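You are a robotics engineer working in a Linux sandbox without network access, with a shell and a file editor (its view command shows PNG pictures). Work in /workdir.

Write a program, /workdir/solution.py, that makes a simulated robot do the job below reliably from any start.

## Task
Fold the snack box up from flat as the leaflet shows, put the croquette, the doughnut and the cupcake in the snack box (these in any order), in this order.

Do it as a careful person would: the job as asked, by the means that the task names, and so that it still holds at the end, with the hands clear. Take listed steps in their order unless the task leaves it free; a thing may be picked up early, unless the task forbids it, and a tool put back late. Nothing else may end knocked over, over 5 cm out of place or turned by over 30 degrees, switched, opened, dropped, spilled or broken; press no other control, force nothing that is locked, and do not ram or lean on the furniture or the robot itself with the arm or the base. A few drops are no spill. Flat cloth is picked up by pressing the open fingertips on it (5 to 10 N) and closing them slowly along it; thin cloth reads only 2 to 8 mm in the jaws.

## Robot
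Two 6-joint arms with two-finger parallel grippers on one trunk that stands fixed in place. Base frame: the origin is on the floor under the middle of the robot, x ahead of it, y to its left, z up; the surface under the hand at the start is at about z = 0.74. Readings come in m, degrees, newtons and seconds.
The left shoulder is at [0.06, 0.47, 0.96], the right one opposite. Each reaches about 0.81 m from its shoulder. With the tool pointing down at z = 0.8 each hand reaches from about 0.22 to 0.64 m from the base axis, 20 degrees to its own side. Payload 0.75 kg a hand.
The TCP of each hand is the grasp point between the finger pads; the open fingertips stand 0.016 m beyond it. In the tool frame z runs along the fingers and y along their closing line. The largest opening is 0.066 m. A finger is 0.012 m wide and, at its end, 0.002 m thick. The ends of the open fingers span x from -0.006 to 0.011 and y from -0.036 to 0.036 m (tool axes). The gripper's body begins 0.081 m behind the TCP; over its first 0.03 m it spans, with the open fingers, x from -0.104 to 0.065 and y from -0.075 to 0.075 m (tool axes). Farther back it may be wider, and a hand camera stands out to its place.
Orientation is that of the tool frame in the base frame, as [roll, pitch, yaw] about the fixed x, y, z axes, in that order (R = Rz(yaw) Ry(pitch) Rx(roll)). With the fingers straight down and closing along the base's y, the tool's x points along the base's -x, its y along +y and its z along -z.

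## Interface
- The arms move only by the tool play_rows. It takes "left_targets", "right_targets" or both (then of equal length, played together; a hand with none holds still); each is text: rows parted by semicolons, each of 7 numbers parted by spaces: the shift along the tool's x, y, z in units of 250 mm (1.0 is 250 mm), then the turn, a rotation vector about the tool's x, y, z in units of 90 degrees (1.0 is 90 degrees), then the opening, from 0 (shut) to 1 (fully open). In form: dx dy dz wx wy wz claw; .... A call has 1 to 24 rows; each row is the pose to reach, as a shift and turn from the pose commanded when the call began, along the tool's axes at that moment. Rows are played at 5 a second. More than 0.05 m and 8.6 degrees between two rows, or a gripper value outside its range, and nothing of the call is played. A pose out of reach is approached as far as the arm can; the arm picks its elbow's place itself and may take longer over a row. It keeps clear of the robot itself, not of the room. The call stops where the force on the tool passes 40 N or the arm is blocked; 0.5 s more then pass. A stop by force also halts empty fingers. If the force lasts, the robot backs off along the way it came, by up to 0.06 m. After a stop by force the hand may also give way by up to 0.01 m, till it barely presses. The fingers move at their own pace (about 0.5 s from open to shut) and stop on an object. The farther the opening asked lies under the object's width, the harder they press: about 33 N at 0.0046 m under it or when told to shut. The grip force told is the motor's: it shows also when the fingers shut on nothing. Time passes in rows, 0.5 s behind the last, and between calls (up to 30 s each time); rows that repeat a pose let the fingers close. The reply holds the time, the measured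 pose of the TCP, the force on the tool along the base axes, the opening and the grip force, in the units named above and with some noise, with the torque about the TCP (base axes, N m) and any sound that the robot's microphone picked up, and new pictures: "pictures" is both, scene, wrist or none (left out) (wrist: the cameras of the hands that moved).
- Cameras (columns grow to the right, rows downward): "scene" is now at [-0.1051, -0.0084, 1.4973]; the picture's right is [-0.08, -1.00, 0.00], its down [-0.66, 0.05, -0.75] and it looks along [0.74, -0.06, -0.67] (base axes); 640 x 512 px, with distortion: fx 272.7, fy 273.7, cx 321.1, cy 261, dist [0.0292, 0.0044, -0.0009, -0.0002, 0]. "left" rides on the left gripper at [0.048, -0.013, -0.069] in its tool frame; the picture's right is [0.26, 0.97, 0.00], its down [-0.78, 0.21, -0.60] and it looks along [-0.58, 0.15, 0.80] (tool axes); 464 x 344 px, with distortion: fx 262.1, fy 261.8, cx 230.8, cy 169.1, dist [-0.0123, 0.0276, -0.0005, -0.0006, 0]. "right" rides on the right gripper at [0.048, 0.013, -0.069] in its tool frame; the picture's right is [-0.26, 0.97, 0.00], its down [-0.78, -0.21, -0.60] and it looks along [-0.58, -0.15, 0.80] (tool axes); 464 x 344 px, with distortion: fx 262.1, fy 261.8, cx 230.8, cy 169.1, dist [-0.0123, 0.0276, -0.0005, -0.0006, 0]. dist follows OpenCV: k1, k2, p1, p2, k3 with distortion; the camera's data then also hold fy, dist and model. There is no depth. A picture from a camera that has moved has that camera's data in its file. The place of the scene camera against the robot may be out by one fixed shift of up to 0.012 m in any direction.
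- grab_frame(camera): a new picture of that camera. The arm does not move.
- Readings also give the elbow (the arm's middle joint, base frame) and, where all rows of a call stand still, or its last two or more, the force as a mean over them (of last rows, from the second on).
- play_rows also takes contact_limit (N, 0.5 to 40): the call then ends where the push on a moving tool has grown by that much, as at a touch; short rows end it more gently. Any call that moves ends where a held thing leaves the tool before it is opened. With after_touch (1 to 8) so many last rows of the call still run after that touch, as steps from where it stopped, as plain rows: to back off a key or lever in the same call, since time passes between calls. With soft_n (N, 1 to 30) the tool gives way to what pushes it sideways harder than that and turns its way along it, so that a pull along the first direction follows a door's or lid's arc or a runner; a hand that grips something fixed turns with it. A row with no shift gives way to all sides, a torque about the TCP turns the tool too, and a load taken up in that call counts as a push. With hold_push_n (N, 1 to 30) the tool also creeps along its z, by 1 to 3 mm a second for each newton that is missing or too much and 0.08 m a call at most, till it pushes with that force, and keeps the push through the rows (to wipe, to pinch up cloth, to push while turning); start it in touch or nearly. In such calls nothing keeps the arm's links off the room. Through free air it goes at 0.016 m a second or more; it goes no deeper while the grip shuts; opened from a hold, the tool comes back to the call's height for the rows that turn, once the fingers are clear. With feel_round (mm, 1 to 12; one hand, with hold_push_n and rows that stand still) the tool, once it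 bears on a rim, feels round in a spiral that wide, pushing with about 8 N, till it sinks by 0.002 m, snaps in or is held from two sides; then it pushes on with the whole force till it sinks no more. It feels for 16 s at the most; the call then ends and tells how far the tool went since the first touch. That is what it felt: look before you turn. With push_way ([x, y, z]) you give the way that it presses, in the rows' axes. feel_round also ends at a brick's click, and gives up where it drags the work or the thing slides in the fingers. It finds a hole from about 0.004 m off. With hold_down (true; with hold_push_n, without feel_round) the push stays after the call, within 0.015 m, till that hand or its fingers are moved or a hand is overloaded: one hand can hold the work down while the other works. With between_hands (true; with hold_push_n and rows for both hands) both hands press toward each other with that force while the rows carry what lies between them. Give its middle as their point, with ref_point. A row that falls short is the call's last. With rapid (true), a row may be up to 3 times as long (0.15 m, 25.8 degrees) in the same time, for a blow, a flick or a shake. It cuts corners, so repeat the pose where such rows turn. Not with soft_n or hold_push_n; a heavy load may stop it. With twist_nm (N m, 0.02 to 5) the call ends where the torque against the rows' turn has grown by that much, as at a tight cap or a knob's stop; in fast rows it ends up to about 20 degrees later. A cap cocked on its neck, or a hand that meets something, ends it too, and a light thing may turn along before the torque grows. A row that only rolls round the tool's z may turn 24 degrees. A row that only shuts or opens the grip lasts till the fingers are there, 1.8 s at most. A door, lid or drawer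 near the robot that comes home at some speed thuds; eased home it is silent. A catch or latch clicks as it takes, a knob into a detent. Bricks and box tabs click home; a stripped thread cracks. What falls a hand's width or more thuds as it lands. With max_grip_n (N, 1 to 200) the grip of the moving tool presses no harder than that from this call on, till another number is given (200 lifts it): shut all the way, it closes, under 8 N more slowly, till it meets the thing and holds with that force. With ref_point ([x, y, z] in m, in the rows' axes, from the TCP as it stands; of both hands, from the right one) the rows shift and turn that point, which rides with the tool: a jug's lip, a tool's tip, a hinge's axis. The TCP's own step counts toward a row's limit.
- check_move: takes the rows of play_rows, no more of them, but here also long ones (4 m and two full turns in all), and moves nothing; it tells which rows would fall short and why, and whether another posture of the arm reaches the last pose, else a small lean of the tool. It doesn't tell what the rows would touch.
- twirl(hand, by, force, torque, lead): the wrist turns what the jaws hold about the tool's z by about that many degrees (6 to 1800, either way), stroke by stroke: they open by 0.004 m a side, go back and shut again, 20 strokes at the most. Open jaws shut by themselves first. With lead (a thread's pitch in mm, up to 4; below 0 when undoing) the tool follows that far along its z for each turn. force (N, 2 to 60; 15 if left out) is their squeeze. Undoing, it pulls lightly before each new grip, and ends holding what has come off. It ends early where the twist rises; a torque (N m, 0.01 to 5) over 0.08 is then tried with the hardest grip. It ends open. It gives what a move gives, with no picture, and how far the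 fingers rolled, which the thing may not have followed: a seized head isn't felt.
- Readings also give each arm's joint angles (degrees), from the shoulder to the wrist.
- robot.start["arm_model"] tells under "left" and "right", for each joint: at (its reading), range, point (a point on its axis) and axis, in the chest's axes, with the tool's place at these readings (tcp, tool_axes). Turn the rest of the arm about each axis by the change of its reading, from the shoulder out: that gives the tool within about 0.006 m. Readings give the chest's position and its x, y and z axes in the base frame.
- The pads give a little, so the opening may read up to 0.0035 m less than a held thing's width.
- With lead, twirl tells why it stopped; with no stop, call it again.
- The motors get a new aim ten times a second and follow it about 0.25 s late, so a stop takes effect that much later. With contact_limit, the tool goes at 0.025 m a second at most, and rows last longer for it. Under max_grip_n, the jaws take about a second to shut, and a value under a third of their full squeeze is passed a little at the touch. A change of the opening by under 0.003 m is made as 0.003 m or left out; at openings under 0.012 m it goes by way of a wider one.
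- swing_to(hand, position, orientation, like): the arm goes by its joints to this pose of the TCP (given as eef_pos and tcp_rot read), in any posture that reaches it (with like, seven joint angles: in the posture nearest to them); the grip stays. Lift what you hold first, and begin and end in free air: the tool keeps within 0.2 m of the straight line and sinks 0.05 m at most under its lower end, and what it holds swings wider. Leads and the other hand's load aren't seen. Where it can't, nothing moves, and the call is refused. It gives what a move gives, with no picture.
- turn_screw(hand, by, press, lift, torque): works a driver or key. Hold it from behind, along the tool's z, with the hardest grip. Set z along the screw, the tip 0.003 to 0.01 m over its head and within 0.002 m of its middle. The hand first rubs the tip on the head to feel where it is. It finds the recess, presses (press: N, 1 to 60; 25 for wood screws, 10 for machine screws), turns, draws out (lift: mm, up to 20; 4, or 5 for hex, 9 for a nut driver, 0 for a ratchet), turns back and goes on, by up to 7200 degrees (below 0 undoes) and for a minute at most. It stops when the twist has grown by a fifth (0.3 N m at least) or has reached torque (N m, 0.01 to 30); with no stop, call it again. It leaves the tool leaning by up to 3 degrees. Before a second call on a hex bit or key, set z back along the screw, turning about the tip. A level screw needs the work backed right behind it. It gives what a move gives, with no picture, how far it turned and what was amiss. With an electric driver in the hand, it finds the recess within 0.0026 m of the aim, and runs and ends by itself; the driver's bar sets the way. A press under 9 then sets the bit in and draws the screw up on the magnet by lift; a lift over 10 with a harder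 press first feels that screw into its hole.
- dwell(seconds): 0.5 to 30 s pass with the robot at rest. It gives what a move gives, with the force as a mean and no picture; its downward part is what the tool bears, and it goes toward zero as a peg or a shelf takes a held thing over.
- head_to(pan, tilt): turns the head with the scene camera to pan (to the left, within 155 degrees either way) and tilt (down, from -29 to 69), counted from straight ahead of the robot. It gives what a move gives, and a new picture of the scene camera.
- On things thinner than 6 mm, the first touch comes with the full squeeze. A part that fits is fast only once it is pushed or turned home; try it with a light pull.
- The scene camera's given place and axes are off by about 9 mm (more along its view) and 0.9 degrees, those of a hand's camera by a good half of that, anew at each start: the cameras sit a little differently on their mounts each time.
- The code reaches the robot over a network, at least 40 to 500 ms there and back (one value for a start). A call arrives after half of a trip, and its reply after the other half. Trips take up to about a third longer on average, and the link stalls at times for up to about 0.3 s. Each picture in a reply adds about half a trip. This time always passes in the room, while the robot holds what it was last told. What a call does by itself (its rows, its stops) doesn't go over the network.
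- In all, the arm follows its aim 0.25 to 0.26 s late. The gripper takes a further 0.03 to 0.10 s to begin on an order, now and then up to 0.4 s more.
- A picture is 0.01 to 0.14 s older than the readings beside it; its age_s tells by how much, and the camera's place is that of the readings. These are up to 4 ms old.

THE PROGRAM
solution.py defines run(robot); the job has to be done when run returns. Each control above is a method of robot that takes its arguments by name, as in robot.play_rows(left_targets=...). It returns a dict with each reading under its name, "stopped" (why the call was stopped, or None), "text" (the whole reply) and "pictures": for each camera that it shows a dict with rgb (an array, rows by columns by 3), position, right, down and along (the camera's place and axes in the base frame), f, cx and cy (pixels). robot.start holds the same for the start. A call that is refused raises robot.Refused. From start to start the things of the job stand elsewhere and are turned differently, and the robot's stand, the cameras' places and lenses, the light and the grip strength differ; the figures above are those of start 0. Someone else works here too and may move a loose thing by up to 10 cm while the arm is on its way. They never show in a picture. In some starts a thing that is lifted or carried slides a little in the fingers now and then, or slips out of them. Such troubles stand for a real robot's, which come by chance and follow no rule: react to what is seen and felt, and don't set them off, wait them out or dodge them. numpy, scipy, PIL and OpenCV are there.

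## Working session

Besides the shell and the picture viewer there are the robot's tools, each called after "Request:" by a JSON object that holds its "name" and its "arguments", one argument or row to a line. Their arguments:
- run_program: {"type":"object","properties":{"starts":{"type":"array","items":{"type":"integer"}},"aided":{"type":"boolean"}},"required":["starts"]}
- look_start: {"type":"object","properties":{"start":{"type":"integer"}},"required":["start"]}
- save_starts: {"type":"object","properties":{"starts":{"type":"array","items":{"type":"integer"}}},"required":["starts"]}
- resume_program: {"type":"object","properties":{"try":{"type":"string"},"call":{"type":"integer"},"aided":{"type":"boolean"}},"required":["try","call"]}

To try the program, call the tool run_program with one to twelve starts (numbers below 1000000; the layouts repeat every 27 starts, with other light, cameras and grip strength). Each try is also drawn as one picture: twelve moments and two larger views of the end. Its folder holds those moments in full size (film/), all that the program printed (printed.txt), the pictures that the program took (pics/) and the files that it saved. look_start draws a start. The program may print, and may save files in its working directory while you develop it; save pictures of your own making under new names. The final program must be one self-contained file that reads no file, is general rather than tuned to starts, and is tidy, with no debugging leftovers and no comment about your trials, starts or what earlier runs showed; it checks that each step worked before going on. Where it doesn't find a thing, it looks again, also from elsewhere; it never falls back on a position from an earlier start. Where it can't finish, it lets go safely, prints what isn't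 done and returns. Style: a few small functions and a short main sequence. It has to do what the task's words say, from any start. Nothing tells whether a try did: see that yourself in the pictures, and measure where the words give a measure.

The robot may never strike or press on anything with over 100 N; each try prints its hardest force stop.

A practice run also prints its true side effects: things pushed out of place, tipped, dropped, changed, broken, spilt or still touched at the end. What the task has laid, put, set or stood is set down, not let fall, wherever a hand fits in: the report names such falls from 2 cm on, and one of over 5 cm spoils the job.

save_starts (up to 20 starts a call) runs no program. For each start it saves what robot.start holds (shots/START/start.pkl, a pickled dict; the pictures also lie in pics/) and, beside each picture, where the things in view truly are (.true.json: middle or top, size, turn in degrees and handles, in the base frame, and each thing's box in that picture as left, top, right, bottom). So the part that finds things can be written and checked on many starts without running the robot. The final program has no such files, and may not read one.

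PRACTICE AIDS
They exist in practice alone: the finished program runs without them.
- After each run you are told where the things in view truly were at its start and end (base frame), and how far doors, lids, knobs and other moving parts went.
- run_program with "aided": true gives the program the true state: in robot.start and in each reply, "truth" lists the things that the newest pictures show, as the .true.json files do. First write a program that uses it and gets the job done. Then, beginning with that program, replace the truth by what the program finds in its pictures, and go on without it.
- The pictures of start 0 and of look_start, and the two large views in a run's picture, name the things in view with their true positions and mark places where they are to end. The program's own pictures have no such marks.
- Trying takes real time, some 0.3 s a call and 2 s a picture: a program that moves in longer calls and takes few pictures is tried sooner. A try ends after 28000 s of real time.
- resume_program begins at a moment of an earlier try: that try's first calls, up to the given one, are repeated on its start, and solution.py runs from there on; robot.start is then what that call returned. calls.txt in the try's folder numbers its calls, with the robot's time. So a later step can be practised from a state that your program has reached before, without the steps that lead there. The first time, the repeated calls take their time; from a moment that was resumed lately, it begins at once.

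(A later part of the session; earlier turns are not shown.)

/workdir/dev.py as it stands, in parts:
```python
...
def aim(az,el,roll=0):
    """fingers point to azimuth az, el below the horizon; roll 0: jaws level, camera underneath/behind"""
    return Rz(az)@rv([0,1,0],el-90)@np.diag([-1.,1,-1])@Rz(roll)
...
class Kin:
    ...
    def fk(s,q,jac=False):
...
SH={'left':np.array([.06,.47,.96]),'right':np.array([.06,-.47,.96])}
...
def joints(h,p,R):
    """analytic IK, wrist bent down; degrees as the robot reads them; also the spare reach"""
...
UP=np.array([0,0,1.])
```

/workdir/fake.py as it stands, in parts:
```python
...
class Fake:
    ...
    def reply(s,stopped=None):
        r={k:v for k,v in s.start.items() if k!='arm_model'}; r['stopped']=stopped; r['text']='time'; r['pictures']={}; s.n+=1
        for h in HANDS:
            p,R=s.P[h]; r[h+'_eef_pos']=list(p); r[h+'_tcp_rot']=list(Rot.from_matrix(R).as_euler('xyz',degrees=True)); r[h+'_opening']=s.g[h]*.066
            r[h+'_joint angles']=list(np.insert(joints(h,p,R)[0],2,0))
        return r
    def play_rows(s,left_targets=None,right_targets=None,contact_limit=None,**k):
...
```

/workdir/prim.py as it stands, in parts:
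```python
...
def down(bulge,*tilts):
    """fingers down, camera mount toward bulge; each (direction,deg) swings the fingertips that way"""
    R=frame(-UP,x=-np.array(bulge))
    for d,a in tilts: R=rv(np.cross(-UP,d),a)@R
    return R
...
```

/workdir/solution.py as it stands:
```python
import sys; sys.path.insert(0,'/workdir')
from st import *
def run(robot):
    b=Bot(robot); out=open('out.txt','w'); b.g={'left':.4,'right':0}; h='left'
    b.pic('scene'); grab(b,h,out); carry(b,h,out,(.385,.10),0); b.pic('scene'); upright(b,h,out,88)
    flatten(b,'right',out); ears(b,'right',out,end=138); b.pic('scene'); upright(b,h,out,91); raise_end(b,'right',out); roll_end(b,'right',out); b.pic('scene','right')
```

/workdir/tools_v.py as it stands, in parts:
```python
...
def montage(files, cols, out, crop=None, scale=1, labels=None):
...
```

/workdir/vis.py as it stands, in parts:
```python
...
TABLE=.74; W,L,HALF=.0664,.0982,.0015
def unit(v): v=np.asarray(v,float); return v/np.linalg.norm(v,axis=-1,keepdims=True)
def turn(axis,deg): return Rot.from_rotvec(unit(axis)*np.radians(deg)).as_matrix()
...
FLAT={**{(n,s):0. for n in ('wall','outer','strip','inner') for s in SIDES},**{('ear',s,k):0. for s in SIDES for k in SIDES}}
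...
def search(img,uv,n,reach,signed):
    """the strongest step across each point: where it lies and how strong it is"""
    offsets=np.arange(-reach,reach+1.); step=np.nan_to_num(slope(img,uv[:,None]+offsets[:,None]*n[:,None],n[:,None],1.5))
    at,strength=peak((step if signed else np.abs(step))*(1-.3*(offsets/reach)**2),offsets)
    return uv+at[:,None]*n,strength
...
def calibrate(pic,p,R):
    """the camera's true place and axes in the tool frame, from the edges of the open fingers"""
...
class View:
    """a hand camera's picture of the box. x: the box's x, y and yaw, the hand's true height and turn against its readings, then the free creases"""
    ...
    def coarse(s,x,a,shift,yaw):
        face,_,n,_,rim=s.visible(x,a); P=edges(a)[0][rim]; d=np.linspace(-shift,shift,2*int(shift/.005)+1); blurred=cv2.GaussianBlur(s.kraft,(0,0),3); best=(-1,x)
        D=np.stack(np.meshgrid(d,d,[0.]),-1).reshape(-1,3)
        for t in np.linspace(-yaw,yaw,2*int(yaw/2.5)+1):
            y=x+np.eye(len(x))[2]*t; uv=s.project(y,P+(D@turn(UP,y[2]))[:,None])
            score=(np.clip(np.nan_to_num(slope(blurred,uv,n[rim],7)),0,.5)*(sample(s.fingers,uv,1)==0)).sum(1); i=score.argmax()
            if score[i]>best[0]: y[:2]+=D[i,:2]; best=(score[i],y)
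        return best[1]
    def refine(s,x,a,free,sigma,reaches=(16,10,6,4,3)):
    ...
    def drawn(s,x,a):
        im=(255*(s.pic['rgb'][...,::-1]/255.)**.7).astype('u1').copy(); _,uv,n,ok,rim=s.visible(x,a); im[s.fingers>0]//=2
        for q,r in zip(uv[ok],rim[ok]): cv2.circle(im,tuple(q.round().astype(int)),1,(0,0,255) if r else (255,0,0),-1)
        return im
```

View /workdir/runs/055_start16/film.png

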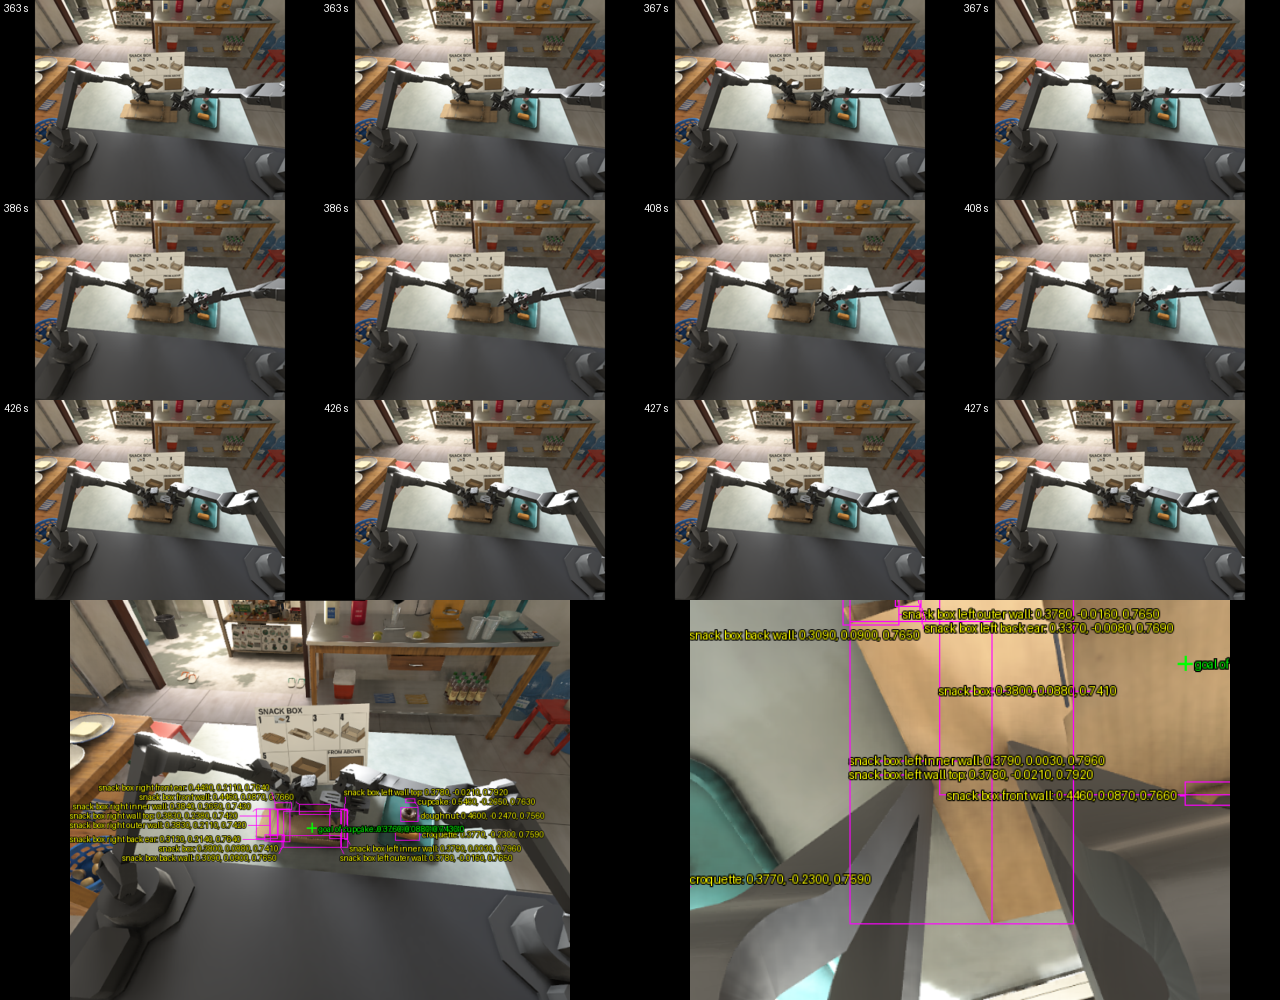

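```bash
cd /workdir && cat lay.py | head -40; python3 - <<'E'
import json,glob,numpy as np
for s in range(27):
    T={}
    for f in glob.glob(f'shots/{s}/pics/*.true.json'):
        j=json.load(open(f)); j=j if isinstance(j,list) else j.get('things',j)
        for t in j: T[t['name']]=t
    b=T['snack box']; l=T.get('snack box leaflet'); t=T['cake tray']
    print(s,'box',np.round(b['centre'][:2],2),round(b['yaw']%180-90),'| leaf',(np.round(l['centre'][:2],2),round(l['yaw'])) if l else None,'| tray',np.round(t['centre'][:2],2),round(t['yaw']),'|',*[np.round(T[n]['centre'][:2],2) for n in ('croquette','cupcake') if n in T])
E
```

```text
import json,pickle,numpy as np,cv2
from tools_v import *
ims=[]
for n in range(27):
    s=pickle.load(open(f'shots/{n}/start.pkl','rb')); T={}
    for c in ['scene','left','right']:
        for t in json.load(open(f'shots/{n}/pics/000_{c}.true.json'))['things']: T[t['name']]=t
    im=topview(s['pictures']['scene'],.1,.85,-.55,.7,.005); ims.append(im)
    L=T.get('snack box leaflet'); b=T['snack box']; t=T.get('cake tray',T.get('doughnut',b))
    print(n,b['centre'][:2],b['yaw'],'tray',t['centre'][:2],t['yaw'],end=' | ')
montage(ims,6,'v/a.png',labels=list(range(27)))
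0 box [0.48 0.1 ] -46 | leaf None | tray [ 0.5  -0.29] -73 | [ 0.58 -0.26] [ 0.41 -0.31]
1 box [0.39 0.16] 21 | leaf None | tray [ 0.39 -0.17] -86 | [ 0.47 -0.16] [ 0.3  -0.17]Traceback (most recent call last):
  File "<stdin>", line 7, in <module>
KeyError: 'cake tray'
```

```bash
cd /workdir && python3 lay.py; python3 - <<'E'
import cv2
im=cv2.imread('/workdir/v/a.png'); print(im.shape)
E
```

```text
0 [0.482, 0.097] -136.0 tray [0.498, -0.286] -73.0 | 1 [0.386, 0.157] -69.0 tray [0.388, -0.167] -86.0 | 2 [0.42, 0.098] -82.0 tray [0.493, -0.305] 42.0 | 3 [0.355, 0.102] 69.0 tray [0.4, -0.419] -43.0 | 4 [0.435, 0.036] 133.0 tray [0.419, -0.397] -82.0 | 5 [0.481, 0.195] -94.0 tray [0.499, -0.202] -33.0 | 6 [0.392, 0.104] -93.0 tray [0.407, -0.285] -103.0 | 7 [0.327, 0.101] -131.0 tray [0.448, -0.281] 59.0 | 8 [0.378, 0.18] -109.0 tray [0.396, -0.265] 96.0 | 9 [0.413, 0.252] 72.0 tray [0.514, -0.255] -74.0 | 10 [0.435, 0.247] -80.0 tray [0.398, -0.145] -66.0 | 11 [0.377, 0.148] -56.0 tray [0.464, -0.283] -63.0 | 12 [0.386, 0.219] 126.0 tray [0.53, -0.209] 43.0 | 13 [0.371, 0.14] 82.0 tray [0.348, -0.304] -24.0 | 14 [0.412, 0.004] -131.0 tray [0.443, -0.325] -81.0 | 15 [0.344, 0.155] -142.0 tray [0.467, -0.243] 69.0 | 16 [0.371, 0.198] 84.0 tray [0.46, -0.247] 78.0 | 17 [0.484, 0.116] -87.0 tray [0.452, -0.208] 84.0 | 18 [0.419, 0.167] 84.0 tray [0.506, -0.227] 173.0 | 19 [0.494, 0.197] -80.0 tray [0.501, -0.258] 33.0 | 20 [0.471, 0.186] -76.0 tray [0.533, -0.287] -170.0 | 21 [0.321, 0.117] 101.0 tray [0.346, -0.305] 146.0 | 22 [0.453, 0.175] 97.0 tray [0.479, -0.31] 144.0 | 23 [0.42, 0.091] -50.0 tray [0.605, -0.245] 100.0 | 24 [0.353, 0.184] -140.0 tray [0.364, -0.282] -20.0 | 25 [0.375, 0.037] -108.0 tray [0.357, -0.365] -164.0 | 26 [0.445, 0.152] 80.0 tray [0.487, -0.35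] 81.0 | (750, 1500, 3)
```

View /workdir/v/a.png

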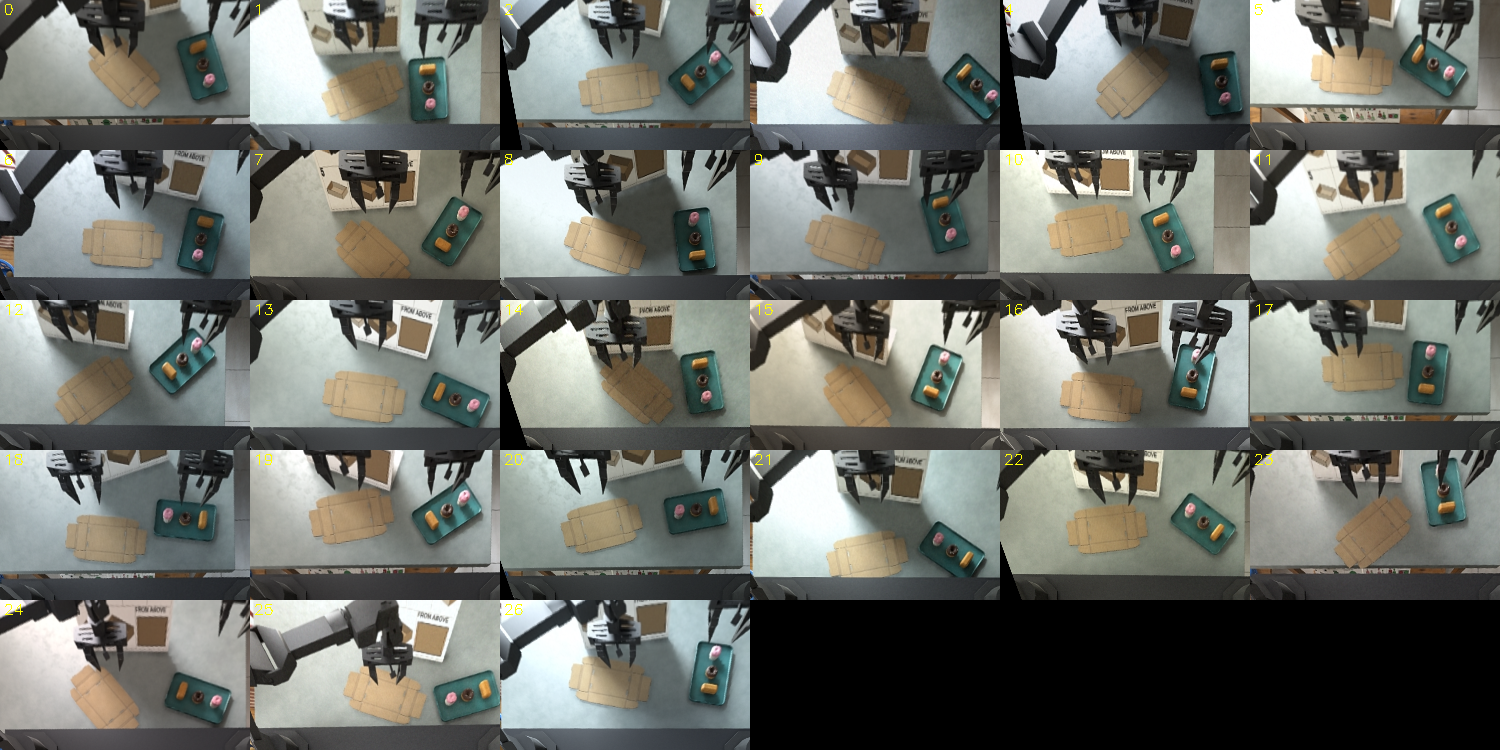

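```bash
cd /workdir
python3 - <<'E'
import pickle,numpy as np
from prim import *
s=pickle.load(open('shots/16/start.pkl','rb')); print([k for k in s]); print({k:v for k,v in s['pictures']['left'].items() if k!='rgb'})
K=Kin(s['arm_model']['left'])
for p in ([.52,.26,.76],[.36,.26,.76],[.45,.35,.76],[.45,.12,.76]):
    R=down(-Y); q=joints('left',p,R)[0]; Jm=K.fk(q,True)[2][:3]; C=Jm@np.diag(1/np.array([50,265,227,78,200,10.]))@Jm.T
    r=unit((np.array(p)-SH['left'])*[1,1,0]); B=np.column_stack([r,np.cross(UP,r),UP]); print(p,q.round(),np.linalg.norm((np.array(p)-SH['left'])[:2]).round(2)); print((B.T@C@B*1e3).round(2))
E
cat fake.py; cat o.sh
```

```text
['stopped', 'text', 'time', 'left_eef_pos', 'left_tcp_rot', 'left_force', 'left_wrist_torque', 'left_opening', 'left_grip_force', 'left_joint angles', 'left_elbow', 'right_eef_pos', 'right_tcp_rot', 'right_force', 'right_wrist_torque', 'right_opening', 'right_grip_force', 'right_joint angles', 'right_elbow', 'chest position', 'chest axes', 'head pan, tilt', 'pictures', 'arm_model']
{'position': array([0.277, 0.133, 1.075]), 'right': array([-0.252,  0.968,  0.02 ]), 'down': array([0.785, 0.192, 0.589]), 'along': array([ 0.566,  0.164, -0.808]), 'f': 262.1, 'cx': 230.8, 'cy': 169.1, 'fy': 261.8, 'dist': array([-0.012,  0.028, -0.001, -0.001,  0.   ]), 'model': 'radial', 'age_s': 0.026}
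[0.52, 0.26, 0.76] [ 25.  46.  78.  -0.  56. -65.] 0.51
[[ 0.94  0.    0.78]
 [ 0.    5.47 -0.  ]
 [ 0.78 -0.    1.24]]
[0.36, 0.26, 0.76] [ 35.  27. 117.  -0.  36. -55.] 0.37
[[ 1.21  0.    0.62]
 [ 0.    2.86 -0.  ]
 [ 0.62 -0.    0.65]]
[0.45, 0.35, 0.76] [ 17.  32. 107.  -0.  42. -73.] 0.41
[[ 1.14  0.    0.68]
 [ 0.    3.55 -0.  ]
 [ 0.68 -0.    0.8 ]]
[0.45, 0.12, 0.76] [ 42.  49.  72.  -0.  60. -48.] 0.52
[[ 0.9   0.    0.8 ]
 [ 0.    5.87 -0.  ]
 [ 0.8  -0.    1.33]]
import sys,os,runpy,copy
sys.path.insert(0,'/workdir')
from dev import *
class Fake:
    class Refused(Exception): pass
    def __init__(s,n):
        s.start=pickle.load(open(f'/workdir/shots/{n}/start.pkl','rb'))
        T={}
        for c in ['scene','left','right']:
            for t in json.load(open(f'/workdir/shots/{n}/pics/000_{c}.true.json'))['things']: T[t['name']]=t
        s.start['truth']=list(T.values()); s.P={h:pose(s.start,h) for h in HANDS}; s.g={h:1 for h in HANDS}; s.n=0; s.warn=set()
    def reply(s,stopped=None):
        r={k:v for k,v in s.start.items() if k!='arm_model'}; r['stopped']=stopped; r['text']='time'; r['pictures']={}; s.n+=1
        for h in HANDS:
            p,R=s.P[h]; r[h+'_eef_pos']=list(p); r[h+'_tcp_rot']=list(Rot.from_matrix(R).as_euler('xyz',degrees=True)); r[h+'_opening']=s.g[h]*.066
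            r[h+'_joint angles']=list(np.insert(joints(h,p,R)[0],2,0))
        return r
    def play_rows(s,left_targets=None,right_targets=None,contact_limit=None,**k):
        stopped=None
        for h,t in (('left',left_targets),('right',right_targets)):
            if not t: continue
            p0,R0=s.P[h]; rows=np.array([r.split() for r in t.split(';')],float); assert len(rows)<=24
            for i,r in enumerate(rows):
                p,R=p0+R0@r[:3]*.25,R0@Rot.from_rotvec(r[3:6]*np.pi/2).as_matrix(); s.g[h]=r[6]
                z=(p+tip(R,low(R),r[6]))[2]
                if z<.741: 
                    p=p+[0,0,.741-z]
                    if contact_limit: stopped=f"stopped in row {i+1} row's line"
                s.P[h]=(p,R); q,m=joints(h,p,R)
                if (m<.005 or q[4]<10 or q[4]>122 or abs(q[5])>172 or q[1]>69 or abs(q[3])>150) and (s.n//12,h) not in s.warn: s.warn.add((s.n//12,h)); print('call',s.n+1,h,J(h,p,R))
                if stopped: break
        return s.reply(stopped)
    def swing_to(s,hand,position,orientation,like=None):
        s.P[hand]=(np.array(position),Rot.from_euler('xyz',orientation,degrees=True).as_matrix()); return s.reply()
    def __getattr__(s,n): return lambda **k: s.reply()
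os.makedirs('/tmp/fake',exist_ok=True); os.chdir('/tmp/fake')
runpy.run_path('/workdir/solution.py')['run'](Fake(int(sys.argv[1]))); print('fake ok')
d=$(ls -d /workdir/runs/* | tail -1); echo $d; cat $d/out.txt | sed -e 's/box\[/[/' | cut -c1-900; grep -A0 -E "reach|stopped in row [0-9]+ \(.*\): the" $d/log.txt | cut -c1-260 | head -${1:-4}; ls $d/pics/*.png | xargs -n1 basename | tr '\n' ' '
```

```bash
cd /workdir && mkdir -p parts && cp vis.py parts/a_vis.py && cat > parts/b_hand.py <<'E'
class Failed(Exception):
    pass
def down(bulge,*leans):
    """tool axes: fingers down, the back of the gripper toward bulge; each (direction, degrees) swings the fingertips that way"""
    R=np.column_stack([-bulge,np.cross(UP,bulge),-UP])
    for way,deg in leans: R=turn(np.cross(-UP,way),deg)@R
    return R
def tip(R,claw=0,toward=None):
    """from the TCP to a fingertip: of open jaws, the one that lies toward the given way"""
    side=0 if toward is None else np.sign(R[:,1]@toward)
    return R@[.004,side*claw*JAWS/2,.016]
def tip_at(point,R,claw=0,toward=None): return point-tip(R,claw,toward),R,claw
def angle_between(A,B): return np.degrees(Rot.from_matrix(A.T@B).magnitude())
JAWS=.066
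STAY=(None,None,None)
class Box:
    def __init__(s,x,y,yaw): s.place=np.array([x,y,yaw]); s.creases=dict(FLAT)
    @property
    def centre(s): return np.array([*s.place[:2],TABLE])
    @property
    def far(s): return turn(UP,s.place[2])@X
    @property
    def left(s): return turn(UP,s.place[2])@Y
class Hand:
    def __init__(s,robot,name):
        s.robot,s.name,s.side,s.reply=robot,name,1 if name=='left' else -1,robot.start
        s.rise,s.twist=0.,np.eye(3); s.aim=(*s.pose,1.)
        s.mount=calibrate(robot.start['pictures'][name],*s.read_pose)
    def read(s,key): return np.array(s.reply[f'{s.name}_{key}'],float)
    @property
    def read_pose(s): return s.read('eef_pos'),Rot.from_euler('xyz',s.read('tcp_rot'),degrees=True).as_matrix()
    @property
    def pose(s): p,R=s.read_pose; return p+UP*s.rise,s.twist@R
    @property
    def gap(s): return float(s.read('opening'))
    def give(s,force):
        """how far the soft arm has to be commanded aside to push with this force"""
        out=(s.pose[0]-[.06,.47*s.side,0])*[1,1,0]; across=np.cross(UP,out)
        return np.array(force)*.001+across*(across@force)*(1/48-.001/(out@out))
    def sync(s): s.aim=(*s.pose,s.aim[2])
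    def move(s,*path,step=.03,swing=8,**options):
        """plays through waypoints (position, axes, claw), where None keeps a value; returns why it stopped"""
        rows=[]; p0,R0,c0=s.aim
        for point in path:
            p,R,c=[old if new is None else new for old,new in zip((p0,R0,c0),point)]
            w=Rot.from_matrix(R0.T@R).as_rotvec(); n=1+int(max(np.linalg.norm(p-p0)/step,angle_between(R0,R)/swing))
            rows+=[(p0+(p-p0)*f,R0@Rot.from_rotvec(w*f).as_matrix(),c0+(c-c0)*f) for f in np.arange(1,n+1)/n]
            p0,R0,c0=p,R,c
        while rows:
            p0,R0,_=s.aim; batch=rows[:22]
            text=';'.join(' '.join(f'{v:.5f}' for v in (*(R0.T@s.twist@(p-p0)/.25),*(Rot.from_matrix(R0.T@R).as_rotvec()/(np.pi/2)),np.clip(c,0,1))) for p,R,c in batch)
            s.reply=s.robot.play_rows(**{s.name+'_targets':text},**options); s.aim=batch[-1]; why=s.reply['stopped']
            if why:
                s.sync(); row=re.search(r'in row (\d+)',why)
                if 'held thing' in why and row: return s.move(*rows[min(int(row[1]),len(rows)-1):],step=step*1.5,swing=swing,**options)
                return why
            rows=rows[22:]
    def shift(s,by,**options): return s.move((s.aim[0]+by,None,None),**options)
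    def settle(s,p,R,claw,tolerance=.0015,**options):
        """goes to a pose in free air and takes out the arm's lag"""
        s.move((p,R,claw),**options)
        for _ in range(3):
            if np.linalg.norm(s.pose[0]-p)<tolerance and angle_between(s.pose[1],R)<1.5: break
            s.sync(); s.move((p,R,claw),**options)
    def follow(s,path,most=.014,gain=.6):
        """keeps to a path against a load, leading it by no more than most"""
        lead=np.zeros(3)
        for p,R,claw in path:
            s.move((p+lead,R,claw),STAY,step=.006,swing=4)
            lead=lead+gain*(p-s.pose[0]); lead*=min(1,most/np.linalg.norm(lead))
    def pressing(s,force): return dict(hold_push_n=force,push_way=[float(v) for v in s.aim[1].T@s.twist@-UP])
    def wait(s,seconds): s.reply=s.robot.dwell(seconds=seconds)
    def view(s,target,R,distance,claw):
        eye,C=s.mount; p=target-R@(C@unit([0,-.12,1]))*distance-R@eye
        s.move((p,R,claw)); s.move(STAY,pictures='wrist')
        return View(s.reply['pictures'][s.name],*s.read_pose,s.mount,s.gap)
E
cat > build.py <<'E'
import glob
open('/workdir/final.py','w').write('import re\n'+''.join(open(f).read() for f in sorted(glob.glob('/workdir/parts/*.py'))))
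E
cat > solution.py <<'E'
import sys; sys.path.insert(0,'/workdir')
from final import *
import pickle
def run(robot):
    Lh,Rh=Hand(robot,'left'),Hand(robot,'right'); t=[t for t in robot.start['truth'] if t['name']=='snack box'][0]
    box=Box(*t['centre'][:2],t['yaw']%180-90); D=[]
    def shot(h,target,R,d,claw=1):
        v=h.view(target,R,d,claw); D.append((h.name,h.mount,{k:x for k,x in h.reply.items() if k!='text'},box.place)); pickle.dump(D,open('D.pkl','wb'))
    c=box.centre; Rh.move(([.35,-.3,1.],None,None))
    for R,d,o in [(down(X),.3,0),(down(X),.22,.08*Y),(down(X),.22,-.08*Y),(down(X,(-Y,35)),.22,.08*Y),(down(X,(-Y,48)),.25,.1*Y),(down(X,(-Y,20)),.2,.1*Y),(down(unit(X-Y)),.25,0),(down(-Y),.25,0),(down(-Y),.2,.05*X),(down(-Y,(X,30)),.22,0),(down(-Y,(-X,30)),.22,0),(down(-Y,(-Y,35)),.22,0),(down(-Y),.25,0),(down(X),.3,0)]: shot(Lh,c+o,R,d)
    Lh.move(([.33,.42,1.],down(X),1))
    for R,d,o in [(down(X,(Y,35)),.3,-.08*Y),(down(X,(Y,35)),.22,-.1*Y),(down(X,(Y,48)),.25,-.1*Y),(down(X,(Y,20)),.22,-.13*Y),(down(Y),.25,-.08*Y),(down(Y,(Y,35)),.25,-.03*Y),(down(Y,(Y,20)),.25,-.08*Y),(down(X,(Y,35)),.3,-.08*Y)]: shot(Rh,c+o,R,d)
E
python3 build.py && python3 fake.py 6
```

```text
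Traceback (most recent call last):
  File "/workdir/fake.py", line 37, in <module>
    runpy.run_path('/workdir/solution.py')['run'](Fake(int(sys.argv[1]))); print('fake ok')
    ~~~~~~~~~~~~~~~~~~~~~~~~~~~~~~~~~~~~~~~~~~~~~^^^^^^^^^^^^^^^^^^^^^^^^
  File "/workdir/solution.py", line 10, in run
    for R,d,o in [(down(X),.3,0),(down(X),.22,.08*Y),(down(X),.22,-.08*Y),(down(X,(-Y,35)),.22,.08*Y),(down(X,(-Y,48)),.25,.1*Y),(down(X,(-Y,20)),.2,.1*Y),(down(unit(X-Y)),.25,0),(down(-Y),.25,0),(down(-Y),.2,.05*X),(down(-Y,(X,30)),.22,0),(down(-Y,(-X,30)),.22,0),(down(-Y,(-Y,35)),.22,0),(down(-Y),.25,0),(down(X),.3,0)]: shot(Lh,c+o,R,d)
                                                                                                                                                                                                                                                                                                                                    ~~~~^^^^^^^^^^^^
  File "/workdir/solution.py", line 8, in shot
    v=h.view(target,R,d,claw); D.append((h.name,h.mount,{k:x for k,x in h.reply.items() if k!='text'},box.place)); pickle.dump(D,open('D.pkl','wb'))
  File "/workdir/final.py", line 215, in view
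    return View(s.reply['pictures'][s.name],*s.read_pose,s.mount,s.gap)
                ~~~~~~~~~~~~~~~~~~~^^^^^^^^
KeyError: 'left'
```

```bash
cd /workdir && sed -i "s/r\['pictures'\]={}; s.n+=1/r['pictures']=s.start['pictures']; s.n+=1/" fake.py && python3 fake.py 6
```

```text
fake ok
```

Request:
{"name": "run_program", "arguments": {
  "starts": [6,33,60],
  "aided": true
}}

```text
start 6: the program ran to its end; ended at 80 s after 46 calls; force stops 0; side effects: none; picture: runs/059_start6/film.png
truly, at the start (base frame, m): snack box middle [0.392, 0.104, 0.741], turned -93.0 degrees; croquette middle [0.49, -0.304, 0.759], turned -103.0 degrees; snack box inside top [0.396, 0.104, 0.743], turned -93.0 degrees; doughnut middle [0.407, -0.285, 0.756], turned -103.0 degrees; cupcake middle [0.321, -0.265, 0.763], turned -103.0 degrees; cake tray middle [0.407, -0.285, 0.746], turned -103.0 degrees; snack box right front ear middle [0.295, -0.015, 0.741], turned to 0.0 degrees (shut 90.0, open 0.0); snack box front wall middle [0.301, 0.109, 0.741], turned to 0.0 degrees (shut 90.0, open 0.0); snack box right outer wall middle [0.384, -0.018, 0.741], turned to 0.0 degrees (shut 90.0, open 0.0); snack box right wall top middle [0.383, -0.046, 0.741], turned to 0.0 degrees (shut 90.0, open 0.0); snack box right inner wall middle [0.381, -0.073, 0.741], turned to 0.0 degrees (shut 90.0, open 0.0); snack box right back ear middle [0.473, -0.025, 0.741], turned to 0.0 degrees (shut 90.0, open 0.0); snack box left front ear middle [0.31, 0.233, 0.741], turned to 0.0 degrees (shut 90.0, open 0.0); snack box back wall middle [0.482, 0.098, 0.741], turned to 0.0 degrees (shut 90.0, open 0.0); snack box left outer wall middle [0.399, 0.226, 0.741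], turned to 0.0 degrees (shut 90.0, open 0.0); snack box left wall top middle [0.401, 0.254, 0.741], turned to 0.0 degrees (shut 90.0, open 0.0)
truly, at the end (base frame, m): snack box middle [0.392, 0.104, 0.741], turned -93.0 degrees; croquette middle [0.49, -0.304, 0.759], turned -103.0 degrees; snack box inside top [0.396, 0.104, 0.743], turned -93.0 degrees; doughnut middle [0.407, -0.285, 0.756], turned -103.0 degrees; cupcake middle [0.321, -0.265, 0.763], turned -103.0 degrees; snack box right front ear middle [0.295, -0.015, 0.741], turned to 0.0 degrees (shut 90.0, open 0.0); snack box right inner wall middle [0.381, -0.073, 0.741], turned to 0.0 degrees (shut 90.0, open 0.0); snack box right wall top middle [0.383, -0.046, 0.741], turned to 0.0 degrees (shut 90.0, open 0.0); snack box right outer wall middle [0.384, -0.018, 0.741], turned to 0.0 degrees (shut 90.0, open 0.0); snack box front wall middle [0.301, 0.109, 0.741], turned to 0.0 degrees (shut 90.0, open 0.0); snack box right back ear middle [0.473, -0.025, 0.741], turned to 0.0 degrees (shut 90.0, open 0.0); snack box back wall middle [0.482, 0.098, 0.741], turned to 0.0 degrees (shut 90.0, open 0.0); cake tray middle [0.407, -0.285, 0.746], turned -103.0 degrees; snack box left inner wall middle [0.402, 0.28, 0.741], turned to 0.0 degrees (shut 90.0, open 0.0); snack box left wall top middle [0.401, 0.254, 0.741], turned to 0.0 degrees (shut 90.0, open 0.0); snack box left front ear middle [0.31, 0.233, 0.741], turned to 0.0 degrees (shut 90.0, open 0.0)
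truly, parts that move: snack box right front ear turns from 90 (shut) to 0 (open) degrees: 0 at the start, 0 to 0 on the way, 0 at the end; snack box front wall turns from 90 (shut) to 0 (open) degrees: 0 at the start, 0 to 0 on the way, 0 at the end; snack box right outer wall turns from 90 (shut) to 0 (open) degrees: 0 at the start, 0 to 0 on the way, 0 at the end; snack box right wall top turns from 90 (shut) to 0 (open) degrees: 0 at the start, 0 to 0 on the way, 0 at the end; snack box right inner wall turns from 90 (shut) to 0 (open) degrees: 0 at the start, 0 to 0 on the way, 0 at the end; snack box right back ear turns from 90 (shut) to 0 (open) degrees: 0 at the start, 0 to 0 on the way, 0 at the end; snack box left front ear turns from 90 (shut) to 0 (open) degrees: 0 at the start, 0 to 0 on the way, 0 at the end; snack box back wall turns from 90 (shut) to 0 (open) degrees: 0 at the start, 0 to 0 on the way, 0 at the end

start 33: the program ran to its end; ended at 72 s after 46 calls; force stops 0; side effects: none; picture: runs/059_start33/film.png
truly, at the start (base frame, m): snack box middle [0.392, 0.104, 0.741], turned -93.0 degrees; croquette middle [0.49, -0.304, 0.759], turned -103.0 degrees; snack box inside top [0.396, 0.104, 0.743], turned -93.0 degrees; doughnut middle [0.407, -0.285, 0.756], turned -103.0 degrees; cupcake middle [0.321, -0.265, 0.763], turned -103.0 degrees; snack box front wall middle [0.301, 0.109, 0.741], turned to 0.0 degrees (shut 90.0, open 0.0); cake tray middle [0.407, -0.285, 0.746], turned -103.0 degrees; snack box right outer wall middle [0.384, -0.018, 0.741], turned to 0.0 degrees (shut 90.0, open 0.0); snack box right front ear middle [0.295, -0.015, 0.741], turned to 0.0 degrees (shut 90.0, open 0.0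); snack box right wall top middle [0.383, -0.046, 0.741], turned to 0.0 degrees (shut 90.0, open 0.0); snack box back wall middle [0.482, 0.098, 0.741], turned to 0.0 degrees (shut 90.0, open 0.0); snack box left outer wall middle [0.399, 0.226, 0.741], turned to 0.0 degrees (shut 90.0, open 0.0); snack box left front ear middle [0.31, 0.233, 0.741], turned to 0.0 degrees (shut 90.0, open 0.0); snack box right inner wall middle [0.381, -0.073, 0.741], turned to 0.0 degrees (shut 90.0, open 0.0); snack box right back ear middle [0.473, -0.025, 0.741], turned to 0.0 degrees (shut 90.0, open 0.0); snack box left wall top middle [0.401, 0.254, 0.741], turned to 0.0 degrees (shut 90.0, open 0.0)
truly, at the end (base frame, m): snack box middle [0.392, 0.104, 0.741], turned -93.0 degrees; croquette middle [0.49, -0.304, 0.759], turned -103.0 degrees; snack box inside top [0.396, 0.104, 0.743], turned -93.0 degrees; doughnut middle [0.407, -0.285, 0.756], turned -103.0 degrees; cupcake middle [0.321, -0.265, 0.763], turned -103.0 degrees; snack box right front ear middle [0.295, -0.015, 0.741], turned to 0.0 degrees (shut 90.0, open 0.0); snack box right inner wall middle [0.381, -0.073, 0.741], turned to 0.0 degrees (shut 90.0, open 0.0); snack box right wall top middle [0.383, -0.046, 0.741], turned to 0.0 degrees (shut 90.0, open 0.0); snack box right outer wall middle [0.384, -0.018, 0.741], turned to 0.0 degrees (shut 90.0, open 0.0); snack box front wall middle [0.301, 0.109, 0.741], turned to 0.0 degrees (shut 90.0, open 0.0); snack box right back ear middle [0.473, -0.025, 0.741], turned to 0.0 degrees (shut 90.0, open 0.0); cake tray middle [0.407, -0.285, 0.746], turned -103.0 degrees; snack box left inner wall middle [0.402, 0.28, 0.741], turned to 0.0 degrees (shut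 90.0, open 0.0); snack box back wall middle [0.482, 0.098, 0.741], turned to 0.0 degrees (shut 90.0, open 0.0); snack box left wall top middle [0.401, 0.254, 0.741], turned to 0.0 degrees (shut 90.0, open 0.0); snack box left front ear middle [0.31, 0.233, 0.741], turned to 0.0 degrees (shut 90.0, open 0.0)
truly, parts that move: snack box front wall turns from 90 (shut) to 0 (open) degrees: 0 at the start, 0 to 0 on the way, 0 at the end; snack box right outer wall turns from 90 (shut) to 0 (open) degrees: 0 at the start, 0 to 0 on the way, 0 at the end; snack box right front ear turns from 90 (shut) to 0 (open) degrees: 0 at the start, 0 to 0 on the way, 0 at the end; snack box right wall top turns from 90 (shut) to 0 (open) degrees: 0 at the start, 0 to 0 on the way, 0 at the end; snack box back wall turns from 90 (shut) to 0 (open) degrees: 0 at the start, 0 to 0 on the way, 0 at the end; snack box left outer wall turns from 90 (shut) to 0 (open) degrees: 0 at the start, 0 to 0 on the way, 0 at the end; snack box left front ear turns from 90 (shut) to 0 (open) degrees: 0 at the start, 0 to 0 on the way, 0 at the end; snack box right inner wall turns from 90 (shut) to 0 (open) degrees: 0 at the start, 0 to 0 on the way, 0 at the end

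start 60: the program ran to its end; ended at 81 s after 46 calls; force stops 0; side effects: none; picture: runs/059_start60/film.png
truly, at the start (base frame, m): snack box middle [0.392, 0.104, 0.741], turned -93.0 degrees; croquette middle [0.489, -0.305, 0.759], turned -103.0 degrees; snack box inside top [0.396, 0.104, 0.743], turned -93.0 degrees; doughnut middle [0.407, -0.285, 0.756], turned -103.0 degrees; cupcake middle [0.321, -0.265, 0.763], turned -103.0 degrees; snack box front wall middle [0.301, 0.109, 0.741], turned to 0.0 degrees (shut 90.0, open 0.0); snack box right outer wall middle [0.384, -0.019, 0.741], turned to 0.0 degrees (shut 90.0, open 0.0); snack box right front ear middle [0.295, -0.015, 0.741], turned to 0.0 degrees (shut 90.0, open 0.0); snack box right wall top middle [0.383, -0.046, 0.741], turned to 0.0 degrees (shut 90.0, open 0.0); cake tray middle [0.407, -0.285, 0.746], turned -103.0 degrees; snack box back wall middle [0.482, 0.098, 0.741], turned to 0.0 degrees (shut 90.0, open 0.0); snack box right inner wall middle [0.381, -0.073, 0.741], turned to 0.0 degrees (shut 90.0, open 0.0); snack box right back ear middle [0.473, -0.026, 0.741], turned to 0.0 degrees (shut 90.0, open 0.0); snack box left outer wall middle [0.399, 0.226, 0.741], turned to 0.0 degrees (shut 90.0, open 0.0); snack box left front ear middle [0.31, 0.233, 0.741], turned to 0.0 degrees (shut 90.0, open 0.0); snack box left wall top middle [0.401, 0.253, 0.741], turned to 0.0 degrees (shut 90.0, open 0.0)
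truly, at the end (base frame, m): snack box middle [0.392, 0.104, 0.741], turned -93.0 degrees; croquette middle [0.489, -0.305, 0.759], turned -103.0 degrees; snack box inside top [0.396, 0.104, 0.743], turned -93.0 degrees; doughnut middle [0.407, -0.285, 0.756], turned -103.0 degrees; cupcake middle [0.321, -0.265, 0.763], turned -103.0 degrees; snack box right front ear middle [0.295, -0.015, 0.741], turned to 0.0 degrees (shut 90.0, open 0.0); snack box right inner wall middle [0.381, -0.073, 0.741], turned to 0.0 degrees (shut 90.0, open 0.0); snack box right wall top middle [0.383, -0.046, 0.741], turned to 0.0 degrees (shut 90.0, open 0.0); snack box right outer wall middle [0.384, -0.019, 0.741], turned to 0.0 degrees (shut 90.0, open 0.0); snack box front wall middle [0.301, 0.109, 0.741], turned to 0.0 degrees (shut 90.0, open 0.0); snack box right back ear middle [0.473, -0.026, 0.741], turned to 0.0 degrees (shut 90.0, open 0.0); cake tray middle [0.407, -0.285, 0.746], turned -103.0 degrees; snack box left inner wall middle [0.403, 0.28, 0.741], turned to 0.0 degrees (shut 90.0, open 0.0); snack box back wall middle [0.482, 0.098, 0.741], turned to 0.0 degrees (shut 90.0, open 0.0); snack box left wall top middle [0.401, 0.253, 0.741], turned to 0.0 degrees (shut 90.0, open 0.0); snack box left front ear middle [0.31, 0.233, 0.741], turned to 0.0 degrees (shut 90.0, open 0.0)
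truly, parts that move: snack box front wall turns from 90 (shut) to 0 (open) degrees: 0 at the start, 0 to 0 on the way, 0 at the end; snack box right outer wall turns from 90 (shut) to 0 (open) degrees: 0 at the start, 0 to 0 on the way, 0 at the end; snack box right front ear turns from 90 (shut) to 0 (open) degrees: 0 at the start, 0 to 0 on the way, 0 at the end; snack box right wall top turns from 90 (shut) to 0 (open) degrees: 0 at the start, 0 to 0 on the way, 0 at the end; snack box back wall turns from 90 (shut) to 0 (open) degrees: 0 at the start, 0 to 0 on the way, 0 at the end; snack box right inner wall turns from 90 (shut) to 0 (open) degrees: 0 at the start, 0 to 0 on the way, 0 at the end; snack box right back ear turns from 90 (shut) to 0 (open) degrees: 0 at the start, 0 to 0 on the way, 0 at the end; snack box left outer wall turns from 90 (shut) to 0 (open) degrees: 0 at the start, 0 to 0 on the way, 0 at the end
```

```bash
cd /workdir && for s in 6 33 60; do stat -c '%y' runs/059_start$s/solution.py runs/059_start$s/D.pkl | cut -c12-19 | tr '\n' ' '; echo; done; cat > v/e1.py <<'E'
import sys; sys.path.insert(0,'/workdir')
from final import *
import pickle,json,glob
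from tools_v import montage
np.set_printoptions(precision=1,suppress=True,linewidth=200)
OUT={}
for s in (6,33,60):
    D=pickle.load(open(f'runs/059_start{s}/D.pkl','rb')); ims=[]; print('start',s)
    for name,mount,r,place in D:
        p=np.array(r[name+'_eef_pos']); R=Rot.from_euler('xyz',r[name+'_tcp_rot'],degrees=True).as_matrix(); pic=r['pictures'][name]
        m2=calibrate(pic,p,R)
        v=View(pic,p,R,mount,.066); x=v.coarse(np.r_[place,0,0,0,0],FLAT,.03,5)
        x,sp,q=v.refine(x,FLAT,[],np.array([.02,.02,10,.01,4,4,.01]))
        # true hand pose: undo box offset
        Q=turn(UP,place[2]-x[2]); pt=Q@(p+UP*x[3]-[x[0],x[1],0])+[place[0],place[1],0]; Rt=Q@Rot.from_rotvec(np.radians(x[4:7])).as_matrix()@R
        OUT.setdefault((s,name),[]).append((np.array(r[name+'_joint angles']),p,R,pt,Rt,m2))
        if s==6 or q<.7: print(name[0],np.array(r[name+'_joint angles'])[[0,1,3,4,5,6]].round().astype(int),'dp',(pt-p)*1e3,'w',np.degrees(Rot.from_matrix(Rt@R.T).as_rotvec()),'tool',np.degrees(Rot.from_matrix(R.T@Rt).as_rotvec()),'q%.2f'%q,'dm',(m2[0]-mount[0])*1e3)
        ims.append(v.drawn(x,FLAT))
    if s==6: montage(ims[:6]+ims[7:12:2]+ims[14:17],4,'v/a.png',scale=.8)
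pickle.dump(OUT,open('v/err.pkl','wb'))
E
python3 v/e1.py
```

```text
18:36:49 18:37:23 
18:36:49 18:37:21 
18:36:49 18:37:23 
start 6
l [59 23 84  0 74 59] dp [-2.5  3.2 -2.2] w [-0.4 -0.5 -0.9] tool [ 0.4 -0.5  0.9] q0.93 dm [-0.   0.2  0.1]
l [ 48  20 103   0  57  48] dp [ 0.2 -3.9  1.3] w [0.4 0.4 0.3] tool [-0.4  0.4 -0.3] q0.93 dm [ 0.   0.3 -0. ]
l [59 42 63  0 74 59] dp [0.3 2.8 1.3] w [ 0.2  0.3 -0.9] tool [-0.2  0.3  0.9] q0.86 dm [-0.   0.1  0. ]
l [ 23  10 131  59  39 -24] dp [ 1.3 -3.2  1.3] w [-1.  -1.6  0.8] tool [ 1.  -1.8  0.3] q0.90 dm [0.1 0.3 0. ]
l [  6  10 140  71  53 -52] dp [ 2.8 -2.9  3.6] w [-0.9 -1.9  1.6] tool [ 0.9 -2.4  0.4] q0.92 dm [ 0.2  0.4 -0. ]
l [ 31  12 124  30  38   9] dp [-0.7 -4.4  2.9] w [ 0.2 -0.6  0.5] tool [-0.2 -0.7 -0.3] q0.88 dm [0.  0.3 0. ]
l [51 19 98  0 62  6] dp [ 0.8 -3.9  3.2] w [-0.3  1.  -0.1] tool [0.9 0.5 0.1] q0.88 dm [ 0.1  0.2 -0. ]
l [ 43  20  97   0  63 -47] dp [-0.2  4.5  0.6] w [-1.7  1.  -0.5] tool [ 1.  -1.7  0.5] q0.95 dm [ 0.   0.1 -0.1]
l [ 41  34  82   0  64 -49] dp [1.9 0.7 1.6] w [-1.1  1.8 -0.2] tool [ 1.8 -1.1  0.2] q0.97 dm [ 0.1  0.2 -0. ]
l [ 62  18 120 -46  37   9] dp [ 2.5 12.8  0.8] w [-0.3  0.8 -0.2] tool [ 0.8 -0.3  0.1] q0.96 dm [-0.1  0.1 -0.1]
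l [ 33  53  50  16 102 -57] dp [1.6 4.7 2.9] w [-2.9  1.3 -0.3] tool [ 1.3 -2.3  1.7] q0.93 dm [ 0.1  0.2 -0. ]
l [  24   24  121   62   37 -118] dp [-14.1 -21.    7.8] w [ 2.5 -2.4  8.8] tool [-7.1  2.4 -5.8] q0.60 dm [ 0.1  0.1 -0. ]
l [ 43  20  96   1  63 -47] dp [-1.1  2.8  0.4] w [-1.5  0.8 -0.3] tool [ 0.8 -1.5  0.3] q0.96 dm [ 0.   0.1 -0.1]
l [59 22 85  0 73 59] dp [-2.9  2.7 -2.1] w [-0.3 -0.5 -0.9] tool [ 0.3 -0.5  0.9] q0.92 dm [-0.   0.2 -0. ]
r [ 51  13 109  37  36  25] dp [-2.6  4.5 -2.3] w [-0.5 -1.4 -0.7] tool [ 0.5 -1.5 -0.2] q0.94 dm [-0.1 -0.1  0.2]
r [ 48  25 104  45  32  13] dp [-2.5  4.5 -1.7] w [-0.6 -1.3 -0.9] tool [ 0.6 -1.6  0. ] q0.96 dm [-0.1 -0.1  0.2]
r [ 42  21 119  83  34 -30] dp [-3.9  1.9 -0.6] w [-1.4 -0.  -0.7] tool [ 1.4 -0.5  0.4] q0.90 dm [-0.2  0.1  0.1]
r [52 27 93 16 46 42] dp [0.8 3.5 6. ] w [ 0.4  0.2 -0.6] tool [-0.4 -0.   0.7] q0.92 dm [-0.  -0.1  0.2]
r [ 54  38  66   0  76 -35] dp [1.7 6.3 1.2] w [-0.1 -1.4 -0.7] tool [1.4 0.1 0.7] q0.97 dm [-0.1  0.3  0.3]
r [ 43  31 103  51  32 -88] dp [ 1.   1.9 -0.2] w [-0.5 -0.  -0.1] tool [0.1 0.5 0. ] q0.96 dm [-0.   0.1  0.2]
r [ 45  26  98  19  45 -57] dp [1.1 3.7 1.8] w [-0.3 -0.8 -0.6] tool [0.9 0.3 0.3] q0.89 dm [-0.1  0.3  0.3]
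r [ 51  14 109  38  36  24] dp [-2.5  4.6 -2.2] w [-0.4 -1.5 -0.7] tool [ 0.4 -1.6 -0.2] q0.94 dm [-0.  -0.1  0.3]
start 33
l [  24   25  120   63   36 -119] dp [-8.7 29.1  0.5] w [-0.4 -3.6  4.3] tool [-5.5 -0.4 -1.4] q0.55 dm [-0.   0.4 -0.1]
start 60
l [  24   25  121   64   37 -120] dp [-8.8 -3.2  3.4] w [ 1.6 -2.5  6.9] tool [-6.1  1.5 -4.2] q0.56 dm [-0.   0.2 -0.1]
```

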